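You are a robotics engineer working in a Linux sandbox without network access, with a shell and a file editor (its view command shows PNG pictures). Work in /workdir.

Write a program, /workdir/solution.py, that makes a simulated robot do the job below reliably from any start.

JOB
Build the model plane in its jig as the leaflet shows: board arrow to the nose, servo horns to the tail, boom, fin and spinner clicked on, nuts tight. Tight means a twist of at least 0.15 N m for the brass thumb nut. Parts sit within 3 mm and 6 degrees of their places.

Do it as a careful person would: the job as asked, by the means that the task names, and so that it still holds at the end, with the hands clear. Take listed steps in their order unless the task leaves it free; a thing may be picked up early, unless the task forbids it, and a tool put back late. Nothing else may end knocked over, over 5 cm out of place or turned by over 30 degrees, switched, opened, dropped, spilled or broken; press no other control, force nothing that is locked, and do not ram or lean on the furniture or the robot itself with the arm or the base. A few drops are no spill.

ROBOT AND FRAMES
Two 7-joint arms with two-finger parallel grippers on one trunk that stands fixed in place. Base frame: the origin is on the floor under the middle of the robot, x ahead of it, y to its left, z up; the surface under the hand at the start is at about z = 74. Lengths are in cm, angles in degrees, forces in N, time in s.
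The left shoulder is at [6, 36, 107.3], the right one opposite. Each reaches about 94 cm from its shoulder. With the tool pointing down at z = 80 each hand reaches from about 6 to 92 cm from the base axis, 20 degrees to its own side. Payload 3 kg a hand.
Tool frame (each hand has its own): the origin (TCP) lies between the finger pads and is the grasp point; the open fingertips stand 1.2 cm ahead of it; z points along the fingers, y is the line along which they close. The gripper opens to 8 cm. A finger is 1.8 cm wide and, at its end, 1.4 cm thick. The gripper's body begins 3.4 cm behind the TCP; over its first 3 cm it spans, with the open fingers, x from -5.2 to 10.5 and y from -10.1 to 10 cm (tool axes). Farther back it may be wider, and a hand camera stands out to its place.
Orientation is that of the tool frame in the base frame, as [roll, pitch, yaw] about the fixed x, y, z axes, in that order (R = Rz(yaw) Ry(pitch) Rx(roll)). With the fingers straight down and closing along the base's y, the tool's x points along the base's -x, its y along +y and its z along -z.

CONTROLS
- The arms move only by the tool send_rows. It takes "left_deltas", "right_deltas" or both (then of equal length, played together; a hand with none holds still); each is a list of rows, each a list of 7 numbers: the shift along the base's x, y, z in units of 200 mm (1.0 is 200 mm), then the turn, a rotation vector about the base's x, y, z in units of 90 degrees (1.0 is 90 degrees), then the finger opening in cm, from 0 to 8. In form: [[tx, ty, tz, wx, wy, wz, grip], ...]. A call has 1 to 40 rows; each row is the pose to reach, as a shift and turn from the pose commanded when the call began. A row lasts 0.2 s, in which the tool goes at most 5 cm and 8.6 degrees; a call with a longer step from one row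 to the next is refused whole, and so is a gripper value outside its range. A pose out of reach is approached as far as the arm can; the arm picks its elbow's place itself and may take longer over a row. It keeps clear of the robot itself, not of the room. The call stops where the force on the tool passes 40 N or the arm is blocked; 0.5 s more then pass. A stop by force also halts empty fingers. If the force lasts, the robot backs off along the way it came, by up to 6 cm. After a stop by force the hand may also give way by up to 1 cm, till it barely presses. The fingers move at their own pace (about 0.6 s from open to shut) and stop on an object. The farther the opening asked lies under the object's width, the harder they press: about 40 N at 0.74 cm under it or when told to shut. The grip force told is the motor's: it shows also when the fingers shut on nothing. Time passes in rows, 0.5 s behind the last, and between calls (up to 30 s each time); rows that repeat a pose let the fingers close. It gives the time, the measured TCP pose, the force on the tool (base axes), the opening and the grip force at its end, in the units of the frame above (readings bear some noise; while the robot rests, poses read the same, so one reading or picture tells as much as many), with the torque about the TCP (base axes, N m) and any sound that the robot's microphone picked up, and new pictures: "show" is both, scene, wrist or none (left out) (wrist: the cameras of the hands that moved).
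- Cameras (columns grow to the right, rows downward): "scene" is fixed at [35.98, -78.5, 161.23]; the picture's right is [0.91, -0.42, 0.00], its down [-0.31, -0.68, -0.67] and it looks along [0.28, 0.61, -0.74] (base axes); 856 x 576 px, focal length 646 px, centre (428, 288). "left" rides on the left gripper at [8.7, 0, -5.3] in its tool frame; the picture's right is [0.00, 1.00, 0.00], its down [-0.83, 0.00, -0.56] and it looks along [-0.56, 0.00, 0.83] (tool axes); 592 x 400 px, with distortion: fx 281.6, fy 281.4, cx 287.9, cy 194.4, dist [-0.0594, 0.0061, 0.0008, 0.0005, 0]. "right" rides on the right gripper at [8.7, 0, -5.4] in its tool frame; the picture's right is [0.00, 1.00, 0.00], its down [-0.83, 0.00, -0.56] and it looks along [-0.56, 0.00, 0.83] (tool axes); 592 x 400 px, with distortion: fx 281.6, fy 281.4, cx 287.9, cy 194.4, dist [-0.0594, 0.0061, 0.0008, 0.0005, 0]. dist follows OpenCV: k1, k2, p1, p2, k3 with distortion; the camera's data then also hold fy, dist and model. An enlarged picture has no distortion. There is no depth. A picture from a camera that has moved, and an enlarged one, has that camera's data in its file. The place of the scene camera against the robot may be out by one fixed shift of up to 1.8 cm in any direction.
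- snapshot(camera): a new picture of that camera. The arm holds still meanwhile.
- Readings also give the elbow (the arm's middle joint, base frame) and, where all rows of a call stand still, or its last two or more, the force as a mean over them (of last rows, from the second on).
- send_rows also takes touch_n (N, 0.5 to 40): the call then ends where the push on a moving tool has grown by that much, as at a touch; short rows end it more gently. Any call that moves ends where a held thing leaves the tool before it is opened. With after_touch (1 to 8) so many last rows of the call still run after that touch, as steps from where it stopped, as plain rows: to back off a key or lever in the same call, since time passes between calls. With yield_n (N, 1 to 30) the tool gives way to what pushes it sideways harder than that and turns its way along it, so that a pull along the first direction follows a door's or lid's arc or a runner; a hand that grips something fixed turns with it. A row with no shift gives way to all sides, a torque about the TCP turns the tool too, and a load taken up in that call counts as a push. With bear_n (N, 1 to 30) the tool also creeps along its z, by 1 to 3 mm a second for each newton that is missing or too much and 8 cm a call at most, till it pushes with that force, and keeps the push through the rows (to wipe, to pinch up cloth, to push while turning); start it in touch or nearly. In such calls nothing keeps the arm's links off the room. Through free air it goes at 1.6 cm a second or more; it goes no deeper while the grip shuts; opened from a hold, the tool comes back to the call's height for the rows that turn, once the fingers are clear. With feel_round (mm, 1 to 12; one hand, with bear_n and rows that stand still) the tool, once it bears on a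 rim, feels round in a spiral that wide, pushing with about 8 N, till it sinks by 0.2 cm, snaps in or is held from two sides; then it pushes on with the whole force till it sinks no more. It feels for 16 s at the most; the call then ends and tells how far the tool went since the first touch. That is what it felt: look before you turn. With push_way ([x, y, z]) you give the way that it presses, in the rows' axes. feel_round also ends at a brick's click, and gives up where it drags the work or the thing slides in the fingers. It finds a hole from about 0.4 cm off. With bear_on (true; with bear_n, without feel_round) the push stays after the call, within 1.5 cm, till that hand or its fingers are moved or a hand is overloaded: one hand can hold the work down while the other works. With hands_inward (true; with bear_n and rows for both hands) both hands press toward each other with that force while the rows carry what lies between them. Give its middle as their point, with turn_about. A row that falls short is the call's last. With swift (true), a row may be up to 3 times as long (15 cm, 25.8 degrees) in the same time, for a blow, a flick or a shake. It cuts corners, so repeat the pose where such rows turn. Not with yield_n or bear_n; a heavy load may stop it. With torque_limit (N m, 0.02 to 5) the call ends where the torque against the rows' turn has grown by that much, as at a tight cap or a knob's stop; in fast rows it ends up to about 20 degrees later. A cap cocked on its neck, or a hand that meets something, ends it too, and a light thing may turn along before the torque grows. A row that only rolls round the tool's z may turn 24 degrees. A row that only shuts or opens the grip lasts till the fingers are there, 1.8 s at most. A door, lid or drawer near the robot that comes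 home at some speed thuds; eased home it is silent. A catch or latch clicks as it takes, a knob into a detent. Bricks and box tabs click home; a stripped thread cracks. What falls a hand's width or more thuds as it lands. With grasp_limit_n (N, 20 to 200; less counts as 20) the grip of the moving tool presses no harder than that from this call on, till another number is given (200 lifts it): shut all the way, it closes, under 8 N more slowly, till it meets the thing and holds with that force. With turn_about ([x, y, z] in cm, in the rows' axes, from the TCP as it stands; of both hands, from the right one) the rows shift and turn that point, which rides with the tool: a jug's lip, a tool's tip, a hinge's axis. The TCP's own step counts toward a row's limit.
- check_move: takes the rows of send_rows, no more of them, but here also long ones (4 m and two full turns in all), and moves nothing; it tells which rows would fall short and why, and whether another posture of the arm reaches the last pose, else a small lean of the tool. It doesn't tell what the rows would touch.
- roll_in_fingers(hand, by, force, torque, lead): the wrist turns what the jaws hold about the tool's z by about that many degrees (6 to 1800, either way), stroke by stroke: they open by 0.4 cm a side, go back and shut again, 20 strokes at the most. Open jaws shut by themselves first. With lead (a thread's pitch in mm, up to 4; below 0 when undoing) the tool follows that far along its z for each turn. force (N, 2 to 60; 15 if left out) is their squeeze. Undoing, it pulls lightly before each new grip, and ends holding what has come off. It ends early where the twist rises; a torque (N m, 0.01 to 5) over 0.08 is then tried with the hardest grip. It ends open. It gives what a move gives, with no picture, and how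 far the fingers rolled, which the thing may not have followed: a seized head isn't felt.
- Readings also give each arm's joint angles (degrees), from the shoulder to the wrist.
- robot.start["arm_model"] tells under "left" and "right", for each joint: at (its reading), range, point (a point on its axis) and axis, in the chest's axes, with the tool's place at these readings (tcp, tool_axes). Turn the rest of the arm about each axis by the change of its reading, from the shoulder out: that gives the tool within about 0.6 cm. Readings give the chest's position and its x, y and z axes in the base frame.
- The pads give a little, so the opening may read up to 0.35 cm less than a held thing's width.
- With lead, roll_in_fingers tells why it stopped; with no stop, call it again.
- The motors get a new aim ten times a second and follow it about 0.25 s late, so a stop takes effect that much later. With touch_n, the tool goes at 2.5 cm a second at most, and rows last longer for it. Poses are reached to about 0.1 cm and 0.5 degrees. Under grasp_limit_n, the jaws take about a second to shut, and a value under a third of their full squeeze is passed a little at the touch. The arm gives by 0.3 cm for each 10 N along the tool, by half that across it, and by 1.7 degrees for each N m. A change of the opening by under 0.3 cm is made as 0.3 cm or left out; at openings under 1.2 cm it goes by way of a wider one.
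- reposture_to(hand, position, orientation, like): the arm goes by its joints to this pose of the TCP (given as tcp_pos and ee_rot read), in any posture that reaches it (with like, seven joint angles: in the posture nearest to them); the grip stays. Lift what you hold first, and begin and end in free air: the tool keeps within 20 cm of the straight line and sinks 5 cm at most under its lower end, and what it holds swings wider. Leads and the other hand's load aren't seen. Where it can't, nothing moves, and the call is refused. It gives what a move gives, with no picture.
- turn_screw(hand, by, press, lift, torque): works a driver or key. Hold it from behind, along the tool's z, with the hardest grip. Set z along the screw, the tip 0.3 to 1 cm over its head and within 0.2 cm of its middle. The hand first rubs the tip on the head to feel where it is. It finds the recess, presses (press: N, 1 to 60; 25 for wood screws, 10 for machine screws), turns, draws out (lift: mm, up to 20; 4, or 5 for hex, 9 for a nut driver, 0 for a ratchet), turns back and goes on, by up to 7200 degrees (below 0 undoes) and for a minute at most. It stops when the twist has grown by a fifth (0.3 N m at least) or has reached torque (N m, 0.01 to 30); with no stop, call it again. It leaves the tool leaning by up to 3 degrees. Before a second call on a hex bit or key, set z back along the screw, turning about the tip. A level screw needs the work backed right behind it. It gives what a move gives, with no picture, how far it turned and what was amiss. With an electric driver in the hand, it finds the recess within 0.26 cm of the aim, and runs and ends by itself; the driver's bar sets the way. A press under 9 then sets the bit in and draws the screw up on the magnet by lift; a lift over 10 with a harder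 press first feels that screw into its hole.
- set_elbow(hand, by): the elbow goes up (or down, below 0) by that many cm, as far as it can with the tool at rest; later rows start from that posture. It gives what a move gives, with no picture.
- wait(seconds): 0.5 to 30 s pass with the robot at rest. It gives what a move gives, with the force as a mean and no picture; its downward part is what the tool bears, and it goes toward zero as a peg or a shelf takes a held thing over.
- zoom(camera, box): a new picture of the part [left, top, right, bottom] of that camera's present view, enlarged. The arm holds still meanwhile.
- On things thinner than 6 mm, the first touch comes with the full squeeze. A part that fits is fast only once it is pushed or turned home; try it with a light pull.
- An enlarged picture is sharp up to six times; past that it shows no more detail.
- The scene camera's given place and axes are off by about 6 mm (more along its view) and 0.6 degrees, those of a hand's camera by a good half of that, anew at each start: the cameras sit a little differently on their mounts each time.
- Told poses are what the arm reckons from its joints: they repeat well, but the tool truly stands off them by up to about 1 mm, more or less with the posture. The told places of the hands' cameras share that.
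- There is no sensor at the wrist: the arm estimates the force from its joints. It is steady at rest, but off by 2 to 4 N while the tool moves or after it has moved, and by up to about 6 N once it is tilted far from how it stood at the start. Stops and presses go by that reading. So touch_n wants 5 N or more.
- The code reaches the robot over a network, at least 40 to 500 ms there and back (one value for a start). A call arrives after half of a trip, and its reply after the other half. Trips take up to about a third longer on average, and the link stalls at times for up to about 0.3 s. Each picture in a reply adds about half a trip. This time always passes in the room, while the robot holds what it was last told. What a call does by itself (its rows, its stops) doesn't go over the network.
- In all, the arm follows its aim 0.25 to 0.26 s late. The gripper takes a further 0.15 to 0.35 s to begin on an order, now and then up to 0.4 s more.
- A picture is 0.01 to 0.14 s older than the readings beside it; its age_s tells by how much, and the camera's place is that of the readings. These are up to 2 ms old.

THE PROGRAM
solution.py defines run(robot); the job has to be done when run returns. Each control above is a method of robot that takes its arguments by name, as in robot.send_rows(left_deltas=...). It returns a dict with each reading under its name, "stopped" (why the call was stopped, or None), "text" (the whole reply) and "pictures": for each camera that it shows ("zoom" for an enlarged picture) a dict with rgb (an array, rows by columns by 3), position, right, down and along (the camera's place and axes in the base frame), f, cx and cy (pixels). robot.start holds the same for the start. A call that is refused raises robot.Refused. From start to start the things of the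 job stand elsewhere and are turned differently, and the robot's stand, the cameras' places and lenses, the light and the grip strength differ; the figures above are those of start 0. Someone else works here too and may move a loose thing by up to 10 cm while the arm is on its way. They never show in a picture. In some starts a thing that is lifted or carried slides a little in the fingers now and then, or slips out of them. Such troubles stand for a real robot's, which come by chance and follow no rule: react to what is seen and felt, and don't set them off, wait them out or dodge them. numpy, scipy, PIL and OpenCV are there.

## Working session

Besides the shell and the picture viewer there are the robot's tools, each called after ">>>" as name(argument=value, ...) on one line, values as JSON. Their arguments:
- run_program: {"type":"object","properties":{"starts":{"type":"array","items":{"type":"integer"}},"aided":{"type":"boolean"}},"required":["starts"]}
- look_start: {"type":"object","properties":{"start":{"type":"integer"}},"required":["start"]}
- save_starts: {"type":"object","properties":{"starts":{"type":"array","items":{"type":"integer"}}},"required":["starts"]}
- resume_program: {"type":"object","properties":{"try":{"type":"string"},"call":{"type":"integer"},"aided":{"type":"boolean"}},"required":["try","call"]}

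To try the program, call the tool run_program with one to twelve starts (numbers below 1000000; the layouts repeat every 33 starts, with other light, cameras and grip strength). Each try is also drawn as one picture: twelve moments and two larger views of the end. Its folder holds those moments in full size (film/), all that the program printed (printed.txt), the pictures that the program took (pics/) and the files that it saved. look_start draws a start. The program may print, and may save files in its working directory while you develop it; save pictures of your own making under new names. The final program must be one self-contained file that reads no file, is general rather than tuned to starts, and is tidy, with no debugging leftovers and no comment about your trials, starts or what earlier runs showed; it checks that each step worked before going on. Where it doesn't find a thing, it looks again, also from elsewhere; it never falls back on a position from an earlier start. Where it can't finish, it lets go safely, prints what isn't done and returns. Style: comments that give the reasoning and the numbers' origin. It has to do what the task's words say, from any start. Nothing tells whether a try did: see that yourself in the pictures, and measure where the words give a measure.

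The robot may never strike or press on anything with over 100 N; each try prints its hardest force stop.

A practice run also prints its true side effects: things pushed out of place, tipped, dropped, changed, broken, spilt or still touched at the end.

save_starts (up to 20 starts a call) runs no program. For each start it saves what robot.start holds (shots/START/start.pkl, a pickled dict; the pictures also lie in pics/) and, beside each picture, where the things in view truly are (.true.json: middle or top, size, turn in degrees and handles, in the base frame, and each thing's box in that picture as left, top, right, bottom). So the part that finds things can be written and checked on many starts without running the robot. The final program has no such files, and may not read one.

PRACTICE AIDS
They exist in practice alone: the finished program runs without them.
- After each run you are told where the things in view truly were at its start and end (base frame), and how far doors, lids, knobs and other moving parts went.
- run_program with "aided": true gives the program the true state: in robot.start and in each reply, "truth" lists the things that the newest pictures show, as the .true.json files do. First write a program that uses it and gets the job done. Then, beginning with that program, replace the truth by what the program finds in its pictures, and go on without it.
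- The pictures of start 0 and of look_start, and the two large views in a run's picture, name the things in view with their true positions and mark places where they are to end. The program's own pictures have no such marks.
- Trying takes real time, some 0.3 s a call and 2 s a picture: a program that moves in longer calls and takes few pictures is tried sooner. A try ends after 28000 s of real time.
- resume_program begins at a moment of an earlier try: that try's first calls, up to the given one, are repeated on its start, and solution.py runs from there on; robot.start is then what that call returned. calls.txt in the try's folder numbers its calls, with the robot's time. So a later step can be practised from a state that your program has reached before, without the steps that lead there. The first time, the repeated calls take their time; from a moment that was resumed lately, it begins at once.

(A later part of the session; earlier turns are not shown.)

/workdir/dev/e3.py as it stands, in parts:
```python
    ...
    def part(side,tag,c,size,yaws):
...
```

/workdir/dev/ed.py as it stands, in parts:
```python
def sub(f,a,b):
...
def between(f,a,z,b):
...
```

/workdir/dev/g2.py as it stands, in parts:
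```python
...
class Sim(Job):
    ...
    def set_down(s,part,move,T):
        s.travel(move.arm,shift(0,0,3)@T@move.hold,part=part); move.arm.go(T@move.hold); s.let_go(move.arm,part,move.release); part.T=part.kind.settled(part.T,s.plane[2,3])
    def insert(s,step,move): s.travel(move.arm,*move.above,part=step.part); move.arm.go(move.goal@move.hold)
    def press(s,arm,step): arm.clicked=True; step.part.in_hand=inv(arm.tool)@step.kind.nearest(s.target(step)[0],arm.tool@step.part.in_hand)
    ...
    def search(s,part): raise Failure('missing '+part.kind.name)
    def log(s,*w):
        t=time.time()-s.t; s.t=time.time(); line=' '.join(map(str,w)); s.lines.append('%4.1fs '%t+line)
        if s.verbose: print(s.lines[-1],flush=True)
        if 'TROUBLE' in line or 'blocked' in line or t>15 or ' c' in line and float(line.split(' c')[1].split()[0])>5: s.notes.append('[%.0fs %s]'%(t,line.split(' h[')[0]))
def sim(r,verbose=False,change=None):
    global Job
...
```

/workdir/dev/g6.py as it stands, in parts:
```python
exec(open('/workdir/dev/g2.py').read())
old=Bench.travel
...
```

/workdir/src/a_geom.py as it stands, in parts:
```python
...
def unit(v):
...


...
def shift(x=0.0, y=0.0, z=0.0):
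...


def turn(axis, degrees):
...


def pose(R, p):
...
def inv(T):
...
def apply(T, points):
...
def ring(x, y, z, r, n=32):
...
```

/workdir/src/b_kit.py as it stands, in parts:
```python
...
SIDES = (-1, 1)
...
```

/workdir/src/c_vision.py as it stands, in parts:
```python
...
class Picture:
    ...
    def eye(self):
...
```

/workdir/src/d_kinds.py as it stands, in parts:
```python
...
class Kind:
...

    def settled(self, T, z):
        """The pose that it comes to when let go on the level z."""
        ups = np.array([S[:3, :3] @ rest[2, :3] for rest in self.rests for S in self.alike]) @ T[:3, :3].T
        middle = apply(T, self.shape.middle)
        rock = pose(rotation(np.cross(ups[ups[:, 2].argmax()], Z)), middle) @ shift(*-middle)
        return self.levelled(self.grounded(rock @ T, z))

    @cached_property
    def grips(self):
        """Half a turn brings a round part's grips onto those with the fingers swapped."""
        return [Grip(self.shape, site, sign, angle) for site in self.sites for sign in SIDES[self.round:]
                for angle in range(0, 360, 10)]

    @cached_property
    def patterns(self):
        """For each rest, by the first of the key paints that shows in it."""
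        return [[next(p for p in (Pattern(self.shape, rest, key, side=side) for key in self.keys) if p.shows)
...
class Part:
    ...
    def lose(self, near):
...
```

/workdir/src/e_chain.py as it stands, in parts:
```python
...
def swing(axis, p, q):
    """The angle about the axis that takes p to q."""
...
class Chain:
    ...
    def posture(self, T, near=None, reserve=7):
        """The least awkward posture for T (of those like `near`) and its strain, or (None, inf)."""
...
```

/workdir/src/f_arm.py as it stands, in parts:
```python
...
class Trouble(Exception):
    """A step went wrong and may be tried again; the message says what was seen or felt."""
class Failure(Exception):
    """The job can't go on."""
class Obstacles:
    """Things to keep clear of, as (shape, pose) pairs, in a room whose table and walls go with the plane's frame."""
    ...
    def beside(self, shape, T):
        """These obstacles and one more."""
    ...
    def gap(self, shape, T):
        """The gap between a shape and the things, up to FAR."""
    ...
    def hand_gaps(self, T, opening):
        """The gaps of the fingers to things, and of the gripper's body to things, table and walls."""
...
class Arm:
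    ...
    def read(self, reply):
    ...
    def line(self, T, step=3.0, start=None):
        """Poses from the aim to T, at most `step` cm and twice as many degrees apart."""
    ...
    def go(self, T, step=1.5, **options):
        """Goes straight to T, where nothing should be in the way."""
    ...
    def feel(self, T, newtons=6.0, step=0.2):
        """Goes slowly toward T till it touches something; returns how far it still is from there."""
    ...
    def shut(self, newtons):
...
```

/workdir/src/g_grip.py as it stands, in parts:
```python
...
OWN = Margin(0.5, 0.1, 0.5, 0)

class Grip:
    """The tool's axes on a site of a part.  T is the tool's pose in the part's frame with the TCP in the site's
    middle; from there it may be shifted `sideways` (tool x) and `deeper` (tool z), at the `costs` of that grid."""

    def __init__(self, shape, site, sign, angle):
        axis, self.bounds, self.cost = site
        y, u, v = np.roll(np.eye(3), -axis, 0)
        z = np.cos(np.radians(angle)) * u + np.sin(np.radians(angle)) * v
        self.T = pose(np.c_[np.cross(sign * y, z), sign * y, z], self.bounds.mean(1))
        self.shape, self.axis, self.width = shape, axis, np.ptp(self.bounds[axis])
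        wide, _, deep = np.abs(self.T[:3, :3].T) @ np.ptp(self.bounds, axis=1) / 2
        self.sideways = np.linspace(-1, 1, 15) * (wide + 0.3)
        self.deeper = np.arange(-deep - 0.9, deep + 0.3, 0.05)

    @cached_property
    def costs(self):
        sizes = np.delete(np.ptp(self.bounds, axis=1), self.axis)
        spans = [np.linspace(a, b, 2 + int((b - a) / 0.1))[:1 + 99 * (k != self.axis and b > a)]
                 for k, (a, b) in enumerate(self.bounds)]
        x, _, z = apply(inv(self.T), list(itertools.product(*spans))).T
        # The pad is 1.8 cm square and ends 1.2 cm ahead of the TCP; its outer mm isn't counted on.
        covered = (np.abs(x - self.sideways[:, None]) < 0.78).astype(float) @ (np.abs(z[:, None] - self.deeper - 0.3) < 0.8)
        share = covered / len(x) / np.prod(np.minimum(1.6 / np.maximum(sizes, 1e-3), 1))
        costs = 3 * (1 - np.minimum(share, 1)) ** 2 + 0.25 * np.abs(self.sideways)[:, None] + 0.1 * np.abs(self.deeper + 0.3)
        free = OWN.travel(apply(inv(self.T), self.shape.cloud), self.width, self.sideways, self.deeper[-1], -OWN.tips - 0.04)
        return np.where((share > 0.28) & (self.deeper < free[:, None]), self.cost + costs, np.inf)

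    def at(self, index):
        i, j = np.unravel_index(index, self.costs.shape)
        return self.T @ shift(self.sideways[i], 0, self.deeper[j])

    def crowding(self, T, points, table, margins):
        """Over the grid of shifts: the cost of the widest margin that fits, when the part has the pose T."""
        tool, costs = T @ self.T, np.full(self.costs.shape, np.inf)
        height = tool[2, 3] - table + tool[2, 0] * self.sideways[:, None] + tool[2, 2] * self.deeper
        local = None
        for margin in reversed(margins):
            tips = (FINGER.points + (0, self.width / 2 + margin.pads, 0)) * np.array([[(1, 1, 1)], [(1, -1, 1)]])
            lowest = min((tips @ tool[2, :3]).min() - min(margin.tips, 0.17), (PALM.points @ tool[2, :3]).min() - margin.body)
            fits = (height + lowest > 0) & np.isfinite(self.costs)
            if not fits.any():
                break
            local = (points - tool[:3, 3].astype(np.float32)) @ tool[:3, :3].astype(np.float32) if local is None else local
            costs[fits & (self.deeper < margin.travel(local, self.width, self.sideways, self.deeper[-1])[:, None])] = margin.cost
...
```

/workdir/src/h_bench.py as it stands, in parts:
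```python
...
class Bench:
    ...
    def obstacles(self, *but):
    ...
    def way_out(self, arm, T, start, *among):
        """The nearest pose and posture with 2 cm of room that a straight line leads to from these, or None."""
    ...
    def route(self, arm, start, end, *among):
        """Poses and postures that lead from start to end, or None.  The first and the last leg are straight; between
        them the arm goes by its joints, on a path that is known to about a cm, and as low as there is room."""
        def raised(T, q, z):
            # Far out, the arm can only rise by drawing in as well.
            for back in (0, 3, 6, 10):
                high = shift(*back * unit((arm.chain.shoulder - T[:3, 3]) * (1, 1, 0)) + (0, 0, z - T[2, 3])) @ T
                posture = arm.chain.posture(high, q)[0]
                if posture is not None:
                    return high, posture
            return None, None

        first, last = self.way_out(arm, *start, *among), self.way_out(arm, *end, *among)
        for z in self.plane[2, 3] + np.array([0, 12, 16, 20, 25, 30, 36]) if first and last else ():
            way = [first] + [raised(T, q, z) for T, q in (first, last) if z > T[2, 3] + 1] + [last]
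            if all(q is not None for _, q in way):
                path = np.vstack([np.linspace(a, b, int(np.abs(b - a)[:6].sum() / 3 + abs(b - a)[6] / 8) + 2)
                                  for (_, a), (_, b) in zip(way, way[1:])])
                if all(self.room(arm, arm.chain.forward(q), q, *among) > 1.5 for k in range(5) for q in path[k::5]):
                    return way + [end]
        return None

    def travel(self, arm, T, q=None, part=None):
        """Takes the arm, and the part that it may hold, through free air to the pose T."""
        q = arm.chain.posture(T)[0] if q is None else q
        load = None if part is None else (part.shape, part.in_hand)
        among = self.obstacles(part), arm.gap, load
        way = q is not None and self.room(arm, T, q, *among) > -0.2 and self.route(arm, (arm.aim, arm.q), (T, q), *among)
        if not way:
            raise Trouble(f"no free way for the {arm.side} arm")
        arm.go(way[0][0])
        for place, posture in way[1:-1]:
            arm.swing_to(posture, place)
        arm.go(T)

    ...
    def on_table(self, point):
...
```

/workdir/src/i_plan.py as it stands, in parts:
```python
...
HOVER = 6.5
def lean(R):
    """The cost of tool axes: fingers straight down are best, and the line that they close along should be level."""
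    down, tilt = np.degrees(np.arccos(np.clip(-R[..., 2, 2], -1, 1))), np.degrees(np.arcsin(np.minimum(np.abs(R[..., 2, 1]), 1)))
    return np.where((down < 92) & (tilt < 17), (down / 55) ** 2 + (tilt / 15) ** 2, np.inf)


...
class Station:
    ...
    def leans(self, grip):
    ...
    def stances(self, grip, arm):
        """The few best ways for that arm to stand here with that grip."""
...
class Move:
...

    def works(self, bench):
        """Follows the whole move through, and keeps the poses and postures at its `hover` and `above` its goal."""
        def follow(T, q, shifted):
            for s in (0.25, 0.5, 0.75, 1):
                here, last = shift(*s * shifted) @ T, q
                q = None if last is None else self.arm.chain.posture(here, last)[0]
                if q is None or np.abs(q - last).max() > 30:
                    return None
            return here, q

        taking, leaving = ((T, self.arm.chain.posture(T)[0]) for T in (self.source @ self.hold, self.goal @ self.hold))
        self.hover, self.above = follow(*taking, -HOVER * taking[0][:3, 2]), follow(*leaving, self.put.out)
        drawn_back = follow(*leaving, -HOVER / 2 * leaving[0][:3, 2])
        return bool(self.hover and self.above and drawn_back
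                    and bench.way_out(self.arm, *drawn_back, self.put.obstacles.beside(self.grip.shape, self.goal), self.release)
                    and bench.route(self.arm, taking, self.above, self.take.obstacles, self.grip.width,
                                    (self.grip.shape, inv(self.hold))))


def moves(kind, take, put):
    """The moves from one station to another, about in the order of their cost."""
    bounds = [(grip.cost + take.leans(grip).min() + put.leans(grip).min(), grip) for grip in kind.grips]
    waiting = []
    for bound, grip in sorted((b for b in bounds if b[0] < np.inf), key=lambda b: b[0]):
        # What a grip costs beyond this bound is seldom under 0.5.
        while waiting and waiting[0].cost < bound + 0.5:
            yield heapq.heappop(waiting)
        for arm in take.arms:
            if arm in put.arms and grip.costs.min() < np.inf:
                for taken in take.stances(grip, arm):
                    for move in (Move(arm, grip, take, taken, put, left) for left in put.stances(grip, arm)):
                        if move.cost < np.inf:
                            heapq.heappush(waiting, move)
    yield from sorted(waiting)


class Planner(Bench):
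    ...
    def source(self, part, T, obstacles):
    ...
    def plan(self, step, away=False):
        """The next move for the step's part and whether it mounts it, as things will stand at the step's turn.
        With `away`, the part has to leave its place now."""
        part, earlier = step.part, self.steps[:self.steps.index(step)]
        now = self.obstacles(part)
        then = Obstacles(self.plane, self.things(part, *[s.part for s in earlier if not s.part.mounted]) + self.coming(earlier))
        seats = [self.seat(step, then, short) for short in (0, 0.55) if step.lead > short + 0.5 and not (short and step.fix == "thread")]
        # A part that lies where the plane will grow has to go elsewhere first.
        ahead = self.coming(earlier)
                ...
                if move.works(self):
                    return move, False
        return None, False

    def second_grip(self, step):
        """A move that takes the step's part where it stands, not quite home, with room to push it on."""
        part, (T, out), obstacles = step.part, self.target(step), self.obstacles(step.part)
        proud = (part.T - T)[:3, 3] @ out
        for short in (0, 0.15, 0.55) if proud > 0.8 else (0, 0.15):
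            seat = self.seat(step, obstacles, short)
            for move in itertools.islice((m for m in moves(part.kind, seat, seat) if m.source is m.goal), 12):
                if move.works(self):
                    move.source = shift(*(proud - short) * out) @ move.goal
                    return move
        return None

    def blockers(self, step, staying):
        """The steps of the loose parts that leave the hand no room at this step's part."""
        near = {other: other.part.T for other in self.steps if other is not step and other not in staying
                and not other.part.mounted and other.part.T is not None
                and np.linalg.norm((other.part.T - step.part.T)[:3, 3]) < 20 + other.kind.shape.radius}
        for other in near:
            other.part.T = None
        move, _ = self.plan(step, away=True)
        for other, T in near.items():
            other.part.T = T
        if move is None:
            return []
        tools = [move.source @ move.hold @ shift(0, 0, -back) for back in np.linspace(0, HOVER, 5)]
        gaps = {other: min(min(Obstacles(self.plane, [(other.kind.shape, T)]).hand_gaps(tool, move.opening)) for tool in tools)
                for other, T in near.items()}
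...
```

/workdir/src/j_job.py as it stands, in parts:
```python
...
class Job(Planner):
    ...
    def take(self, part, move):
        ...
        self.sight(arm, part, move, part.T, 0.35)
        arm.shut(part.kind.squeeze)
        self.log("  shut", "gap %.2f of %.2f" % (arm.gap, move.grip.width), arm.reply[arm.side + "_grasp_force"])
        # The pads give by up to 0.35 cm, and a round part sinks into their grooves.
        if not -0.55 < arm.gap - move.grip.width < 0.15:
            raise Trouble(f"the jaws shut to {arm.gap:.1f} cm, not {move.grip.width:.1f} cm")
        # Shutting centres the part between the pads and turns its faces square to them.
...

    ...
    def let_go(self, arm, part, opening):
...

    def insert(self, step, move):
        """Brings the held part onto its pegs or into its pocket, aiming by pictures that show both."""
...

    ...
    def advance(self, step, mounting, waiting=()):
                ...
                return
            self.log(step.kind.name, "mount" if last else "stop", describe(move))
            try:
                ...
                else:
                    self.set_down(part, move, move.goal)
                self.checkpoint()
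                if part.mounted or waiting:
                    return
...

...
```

```bash
cd /workdir && python - <<'E'
exec(open('dev/ed.py').read())
between('g_grip.py','class Grip:','    def at(self, index)','''class Grip:
    """The tool's axes on a site of a part.  T is the tool's pose in the part's frame with the TCP midway between the
    site's faces; from there it may be shifted `sideways` (tool x) and `deeper` (tool z), at the `costs` of that grid.
    Where the pads stand askew to the faces, they need more `width` than the part's `thickness`."""

    def __init__(self, shape, site, T):
        axis, self.bounds, self.cost = site
        self.shape, self.axis, self.T, self.thickness = shape, axis, T, np.ptp(self.bounds[axis])
        wide, _, deep = np.abs(T[:3, :3].T) @ (np.ptp(self.bounds, axis=1) * (np.arange(3) != axis)) / 2
        self.askew = abs(T[axis, 1]) < 0.999
        self.sideways = np.linspace(-0.5, 0.5, 5) if self.askew else np.linspace(-1, 1, 15) * (wide + 0.3)
        self.deeper = np.arange(-deep - 0.9, deep + 0.3, 0.05)

    @cached_property
    def faces(self):
        """Points a mm apart on each of the two faces, in the tool's frame."""
        spans = [np.linspace(a, b, 2 + int((b - a) / 0.1) if b > a else 1) for a, b in self.bounds]
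        return apply(inv(self.T), [np.stack(np.meshgrid(*spans[:self.axis], face, *spans[self.axis + 1:]), -1).reshape(-1, 3)
                                   for face in self.bounds[self.axis]])

    @cached_property
    def width(self):
        return 2 * np.abs(self.faces[np.abs(self.faces[..., 0]) < 1.05 + self.sideways[-1], 1]).max(initial=self.thickness / 2)

    @cached_property
    def costs(self):
        sizes = np.delete(np.ptp(self.bounds, axis=1), self.axis)
        # The pad is 1.8 cm square and ends 1.2 cm ahead of the TCP; its outer mm isn't counted on.
        covered = np.min([(np.abs(x - self.sideways[:, None]) < 0.78).astype(float) @ (np.abs(z[:, None] - self.deeper - 0.3) < 0.8)
                          for x, _, z in self.faces.transpose(0, 2, 1)], 0)
        share = covered / self.faces.shape[1] / np.prod(np.minimum(1.6 / np.maximum(sizes, 1e-3), 1))
        costs = 3 * (1 - np.minimum(share, 1)) ** 2 + 0.25 * np.abs(self.sideways)[:, None] + 0.1 * np.abs(self.deeper + 0.3)
        free = OWN.travel(apply(inv(self.T), self.shape.cloud), self.width, self.sideways, self.deeper[-1], -OWN.tips - 0.04)
        return np.where((share > 0.28) & (self.deeper < free[:, None]) & (self.width < 7.4), self.cost + costs, np.inf)

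''')
between('d_kinds.py','''        return [Grip(self.shape, site, sign, angle)''','''    @cached_property
    def patterns''','''        grips = []
        for site, sign in itertools.product(self.sites, SIDES[self.round:]):
            y, z, x = np.roll(np.eye(3), -site[0], 0)
            square = pose(np.c_[sign * x, sign * y, z], site[1].mean(1))
            grips += [Grip(self.shape, site, square @ turn(Y, angle)) for angle in range(0, 360, 10)]
        return grips

    def pinches(self, up):
        """Grips from about `up` (in its own frame), along its faces and at any slant that the jaws can make good;
        the squarest come first."""
        skews = (0,) if self.round and abs(up[2]) > 0.7 else range(-45, 46, 15)
        slants = [(turn(Z, skew) @ turn(X, roll) @ turn(Y, pitch), (skew / 25) ** 2 + (roll / 15) ** 2 + (pitch / 50) ** 2)
                  for skew, roll, pitch in itertools.product(skews, range(-20, 21, 10), range(-30, 51, 10))]
        found = []
        for site, sign in itertools.product(self.sites, SIDES[self.round:]):
            y = sign * np.eye(3)[site[0]]
            if abs(y @ up) < 0.25:
                x = unit(np.cross(up, y))
                room = max(np.abs(x) @ np.ptp(site[1], axis=1) - 1.2, 0)
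                for along in np.linspace(-room / 2, room / 2, 1 + int(np.ceil(room / 1.5))):
                    square = pose(np.c_[x, y, np.cross(x, y)], site[1].mean(1) + along * x)
                    found += [(cost + site[2] / 3 + abs(along) / 8, site, square @ slant) for slant, cost in slants]
        return (Grip(self.shape, site, T) for _, site, T in sorted(found, key=lambda f: f[0]))

''')
sub('i_plan.py','(tilt < 17)','(tilt < 22)')
between('i_plan.py','    def works(self','def moves(','''    def follow(self, T, q, shifted):
        """The pose and posture after a straight shift, or None if the arm can't follow it all the way."""
        for s in (0.25, 0.5, 0.75, 1):
            here, last = shift(*s * shifted) @ T, q
            q = None if last is None else self.arm.chain.posture(here, last)[0]
            if q is None or np.abs(q - last).max() > 30:
                return None
        return here, q

    def comes_and_goes(self, bench, taking, leaving):
        """Whether the empty hand gets to the part, by way of its `hover`, and away from it afterwards."""
        arm, parked = self.arm, (self.arm.parking, self.arm.parked)
        self.hover, back = self.follow(*taking, -HOVER * taking[0][:3, 2]), self.follow(*leaving, -HOVER / 2 * leaving[0][:3, 2])
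        return bool(self.hover and back
                    and bench.route(arm, parked, self.hover, self.take.obstacles.beside(self.grip.shape, self.source), 8)
                    and bench.route(arm, back, parked, self.put.obstacles.beside(self.grip.shape, self.goal), self.release))

    def works(self, bench):
        """Follows the whole move through, and keeps the pose and posture `above` its goal."""
        taking, leaving = ((T, self.arm.chain.posture(T)[0]) for T in (self.source @ self.hold, self.goal @ self.hold))
        self.above = self.follow(*leaving, self.put.out)
        return bool(self.above and self.comes_and_goes(bench, taking, leaving) and bench.route(
            self.arm, taking, self.above, self.take.obstacles, self.grip.width, (self.grip.shape, inv(self.hold))))

    def swept(self):
        """The poses that the tool and the part go through near where the part lies."""
        return [self.source @ self.hold @ shift(0, 0, -back) for back in np.linspace(0, HOVER, 5)], [self.source]


class Drag(Move):
    """A move that draws a part along just over the table.  The jaws may stand askew, and then turn it as they shut."""

    LIFT = 0.25

    def __init__(self, arm, grip, take, taken):
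        super().__init__(arm, grip, take, taken, take, taken)
        tool, site = self.source @ self.hold, apply(self.source, grip.T[:3, 3])
        across = self.source[:3, grip.axis] * np.sign(grip.T[grip.axis, 1])
        self.turned = shift(*site) @ turn(Z, np.degrees(swing(Z, across, tool[:3, 1]))) @ shift(*-site) @ self.source

    def swept(self):
        way = (self.goal - self.source)[:3, 3]
        shifts = [shift(*s * way + self.LIFT * Z) for s in np.linspace(0, 1, 2 + int(np.linalg.norm(way)))]
        return ([S @ self.source @ self.hold for S in shifts] + super().swept()[0],
                [S @ T for S in shifts for T in (self.source, self.turned)])

    def works(self, bench):
        obstacles, (tools, poses) = self.take.obstacles, self.swept()
        if any(obstacles.gap(self.grip.shape, T) < (0.1 if k > 3 else -0.1) for k, T in enumerate(poses)) \\
                or any(np.any(np.less(obstacles.hand_gaps(T, self.opening), (0.1, 0.4))) for T in tools[1:]):
            return False
        taking = self.source @ self.hold, self.arm.chain.posture(self.source @ self.hold)[0]
        leaving = self.follow(*taking, (self.goal - self.source)[:3, 3])
        return bool(leaving) and self.comes_and_goes(bench, taking, leaving)


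''')
sub('i_plan.py','''                    return move, False
        return None, False
''','''                    return move, False
        return self.drag(part, takes[1]), False

    def drag(self, part, take):
        """A way to draw a part that no grip can lift to where the hand has room and reach for it, or None."""
        things = Obstacles(self.plane, self.things(part))
        # The gripper's body comes down to 4 cm over the table and reaches 10.3 cm to each side.
        tall, every = (cKDTree(things.points[things.points[:, 2] > self.plane[2, 3] + z, :2]) for z in (3.7, -1))
        shifts = np.vstack([np.zeros(3)] + [ring(0, 0, 0, r, 24) for r in (3, 6, 9, 13, 17)])
        middles, outline = apply(part.T, part.shape.middle) + shifts, apply(part.T, part.shape.cloud)[::5]
        reach = np.min([np.linalg.norm((middles - arm.chain.shoulder)[:, :2], axis=1) for arm in self.arms], 0)
        costs = np.maximum(12 - tall.query(middles[:, :2])[0], 0) / 2 + np.maximum(reach - 75, 0) / 2 + np.maximum(35 - reach, 0) \\
            + np.maximum(3 - every.query((outline + shifts[:, None])[..., :2])[0].min(1), 0) + np.linalg.norm(shifts, axis=1) / 15
        goals = [shift(*shifts[k]) for k in np.argsort(costs) if costs[k] < costs[0] - 0.5 and self.on_table(middles[k])
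                 and all(things.gap(part.shape, shift(*s * shifts[k] + Drag.LIFT * Z) @ part.T) > 0.05
                         for s in np.linspace(1, 0, 12, endpoint=False))]
        self.patience = time.process_time() + 60
        # The better half of the places is worth a search through all the pinches.
        for some in filter(None, (goals[:len(goals) // 2:1 + len(goals) // 30], goals[len(goals) // 2::1 + len(goals) // 20])):
            for grip in part.kind.pinches(part.T[2, :3]) if time.process_time() < self.patience else ():
                for arm in take.arms if take.leans(grip).min() < np.inf and grip.costs.min() < np.inf else ():
                    for move in (Drag(arm, grip, take, taken) for taken in take.stances(grip, arm)[:2]):
                        for goal in some:
                            move.goal = goal @ move.source
                            if move.works(self):
                                return move
        return None
''')
between('i_plan.py','''        tools = [move.source @ move.hold @ shift(0, 0, -back) for back in np.linspace(0, HOVER, 5)]
        gaps''',None,'''        tools, poses = move.swept()
        gaps = {}
        for other, T in near.items():
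            thing = Obstacles(self.plane, [(other.kind.shape, T)])
            gaps[other] = min(*(min(thing.hand_gaps(tool, move.opening)) for tool in tools),
                              *(thing.gap(step.kind.shape, place) for place in poses))
        return sorted(gaps, key=gaps.get)[:1]
''')
sub('h_bench.py','''        way = q is not None and self.room(arm, T, q, *among) > -0.2 and self.route(arm, (arm.aim, arm.q), (T, q), *among)
        if not way:
            raise Trouble(f"no free way for the {arm.side} arm")
''','''        way = q is not None and self.route(arm, (arm.aim, arm.q), (T, q), *among)
        if not way and q is not None:
            legs = [self.route(arm, *ends, *among) for ends in itertools.pairwise([(arm.aim, arm.q), (arm.parking, arm.parked), (T, q)])]
            way = all(legs) and legs[0][:-1] + legs[1][1:]
        if not way:
            raise Trouble(f"no free way for the {arm.side} arm")
''')
sub('h_bench.py','''        first, last = self.way_out(arm, *start, *among), self.way_out(arm, *end, *among)
''','''        first, last = self.way_out(arm, *start, *among), self.room(arm, *end, *among) > -0.2 and self.way_out(arm, *end, *among)
''')
sub('j_job.py','''        arm.shut(part.kind.squeeze)''','''        arm.shut(20 if move.grip.askew else part.kind.squeeze)''')
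sub('j_job.py','''if not -0.55 < arm.gap - move.grip.width < 0.15:
            raise Trouble(f"the jaws shut to {arm.gap:.1f} cm, not {move.grip.width:.1f} cm")''','''if not move.grip.thickness - 0.55 < arm.gap < move.grip.width + 0.15:
            raise Trouble(f"the jaws shut to {arm.gap:.1f} cm, not {move.grip.thickness:.1f} cm")''')
sub('j_job.py','''    def insert(self''','''    def draw_out(self, part, move):
        """Draws the held part along, lets it go, and looks how it lies then."""
        arm = move.arm
        arm.go(shift(0, 0, move.LIFT) @ arm.aim)
        left = arm.feel(move.goal @ inv(move.source) @ arm.aim, 8, 0.6)
        self.log("  drawn", left)
        arm.feel(shift(0, 0, -move.LIFT) @ arm.aim)
        self.let_go(arm, part, move.release)
        self.travel(arm, arm.parking, arm.parked)
        part.lose(apply(part.T, part.shape.middle))
        self.search(part)

    def insert(self''')
sub('j_job.py','''                else:
                    self.set_down(part, move, move.goal)
''','''                elif isinstance(move, Drag):
                    self.draw_out(part, move)
                else:
                    self.set_down(part, move, move.goal)
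''')
sub('j_job.py','''"mount" if last else "stop"''','''"mount" if last else "drag %s" % (move.goal - move.source)[:2, 3] if isinstance(move, Drag) else "stop"''')
sub('dev/g2.py','''    def insert(s,''','''    def draw_out(s,part,move):
        move.arm.go(move.goal@move.hold); s.let_go(move.arm,part,move.release); part.T=move.goal@inv(move.source)@(move.turned if s.n%2 else move.source)
    def insert(s,''')
sub('dev/g2.py',"'blocked' in line or","'blocked' in line or 'drag' in line or")
sub('dev/g2.py',"s.notes.append('[%.0fs %s]'%(t,line.split(' h[')[0]))","s.notes.append('[%.0fs %s]'%(t,line.split(' h[')[0]))\n        if sum('TROUBLE' in n for n in s.notes)>1: raise Failure('troubles')")
E
python --version; cat > dev/sims.sh <<'E'
#!/bin/bash
cd /workdir; printf "%s\n" "$@" | xargs -P2 -I{} python -c "
import sys; sys.argv=['x']; exec(open('/workdir/dev/g2.py').read()); sim('{}')" 2>&1 | cut -c1-400
E
chmod +x dev/sims.sh; time dev/sims.sh 031_start37 031_start38 031_start39 031_start40 030_start34 031_start43 031_start41 031_start42 031_start45 031_start77 018_start3
```

```text
Python 3.13.15
031_start38 35s 15 moves FAIL the propeller lies where no hand can take it [3s bridge drag [-13.   0.] l c4.2 w3.5+1.2/1.2 -20>-20] [2s motor drag [-0.78 -2.9 ] r c5.5 w3.2+0.6/0.6 +10>+10] [5s propeller blocked by []]
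031_start37 40s 26 moves ok [2s spacer drag [ 0. 13.] l c6.0 w1.4+0.6/0.6 +14>+14] [3s spinner drag [9. 0.] r c4.6 w2.4+0.6/0.6 +40>+40]
031_start39 22s 12 moves FAIL the thumb nut lies where no hand can take it [4s bridge drag [2.12 2.12] l c3.5 w4.3+1.2/1.2 -20>-20] [5s thumb nut blocked by []]
031_start40 100s 14 moves FAIL the propeller lies where no hand can take it [2s propeller drag [-2.9   0.78] l c3.7 w1.5+0.6/0.6 -10>-10] [75s propeller blocked by []]
030_start34 90s 13 moves FAIL the propeller lies where no hand can take it [3s bridge drag [ 6.5  11.26] l c5.6 w3.5+0.6/0.6 -10>-10] [68s propeller blocked by []]
031_start43 20s 7 moves FAIL the spacer lies where no hand can take it [3s servo drag [1.5 2.6] l c5.5 w4.1+0.6/0.6 +0>+0] [6s spacer blocked by []]
031_start42 10s 5 moves FAIL the spacer lies where no hand can take it [5s spacer blocked by []]
031_start45 48s 27 moves ok [2s battery drag [-4.4  16.42] l c4.8 w4.3+1.2/1.2 -30>-30] [3s fin stop r c6.0 w1.4+0.6/0.7 -12>-12]
031_start41 131s 32 moves ok [45s thumb nut drag [12.56 -3.36] l c1.2 w2.4+1.2/1.2 -20>-20] [4s motor drag [ 7.79 -4.5 ] r c8.1 w3.4+0.6/0.6 +28>+28] [15s boom drag [ 3.36 12.56] l c4.7 w5.7+0.6/0.6 +20>+20] [5s boom stop l c5.9 w2.9+1.2/0.7 +50>-40]
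018_start3 10s 5 moves FAIL the spacer lies where no hand can take it [5s spacer blocked by []]
031_start77 143s 14 moves FAIL the propeller lies where no hand can take it [6s bridge drag [-9.19  9.19] l c6.8 w6.6+1.2/1.2 +30>+30] [40s propeller drag [-3.   5.2] l c0.5 w1.5+1.2/1.2 -0>-0] [75s propeller blocked by []]
real	6m5.191s
user	10m51.705s
sys	0m1.194s
```

```bash
cd /workdir && ls && wc -l src/*.py dev/*.py | tail -60 && cat dev/sims.sh
```

```text
bak
dev
pics
runs
shots
solution.py
src
start0
view
    10 dev/e1.py
    32 dev/e2.py
    73 dev/e3.py
     4 dev/e4.py
    55 dev/e5.py
    26 dev/e6.py
    27 dev/e7.py
     7 dev/ed.py
    14 dev/f1.py
    14 dev/f2.py
     7 dev/f3.py
    15 dev/g1.py
    41 dev/g2.py
    24 dev/g3.py
    15 dev/g4.py
    35 dev/g5.py
    12 dev/g6.py
     9 dev/h1.py
    14 dev/h2.py
    17 dev/h3.py
     9 dev/h4.py
    31 dev/h5.py
     9 dev/h6.py
     3 dev/h7.py
    11 dev/k1.py
    12 dev/k2.py
     6 dev/k3.py
    15 dev/k4.py
    22 dev/k5.py
     9 dev/k6.py
    21 dev/kin0.py
     8 dev/lg.py
    69 dev/lib.py
     9 dev/m1.py
    21 dev/m2.py
    21 dev/m3.py
    34 dev/m4.py
    16 dev/m5.py
    21 dev/m6.py
     7 dev/m7.py
    71 dev/m8.py
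     8 dev/m9.py
    12 dev/mont.py
    13 dev/ms.py
     4 dev/pv.py
     8 dev/q1.py
    24 dev/r1.py
     7 dev/r2.py
    36 dev/r3.py
    66 dev/rec.py
    10 dev/resume.py
     5 dev/s1.py
    23 dev/s2.py
     4 dev/s3.py
    28 dev/s4.py
     5 dev/s5.py
    38 dev/sf.py
     8 dev/t1.py
    13 dev/x1.py
  3456 total
#!/bin/bash
cd /workdir; printf "%s\n" "$@" | xargs -P2 -I{} python -c "
import sys; sys.argv=['x']; exec(open('/workdir/dev/g2.py').read()); sim('{}')" 2>&1 | cut -c1-400
```

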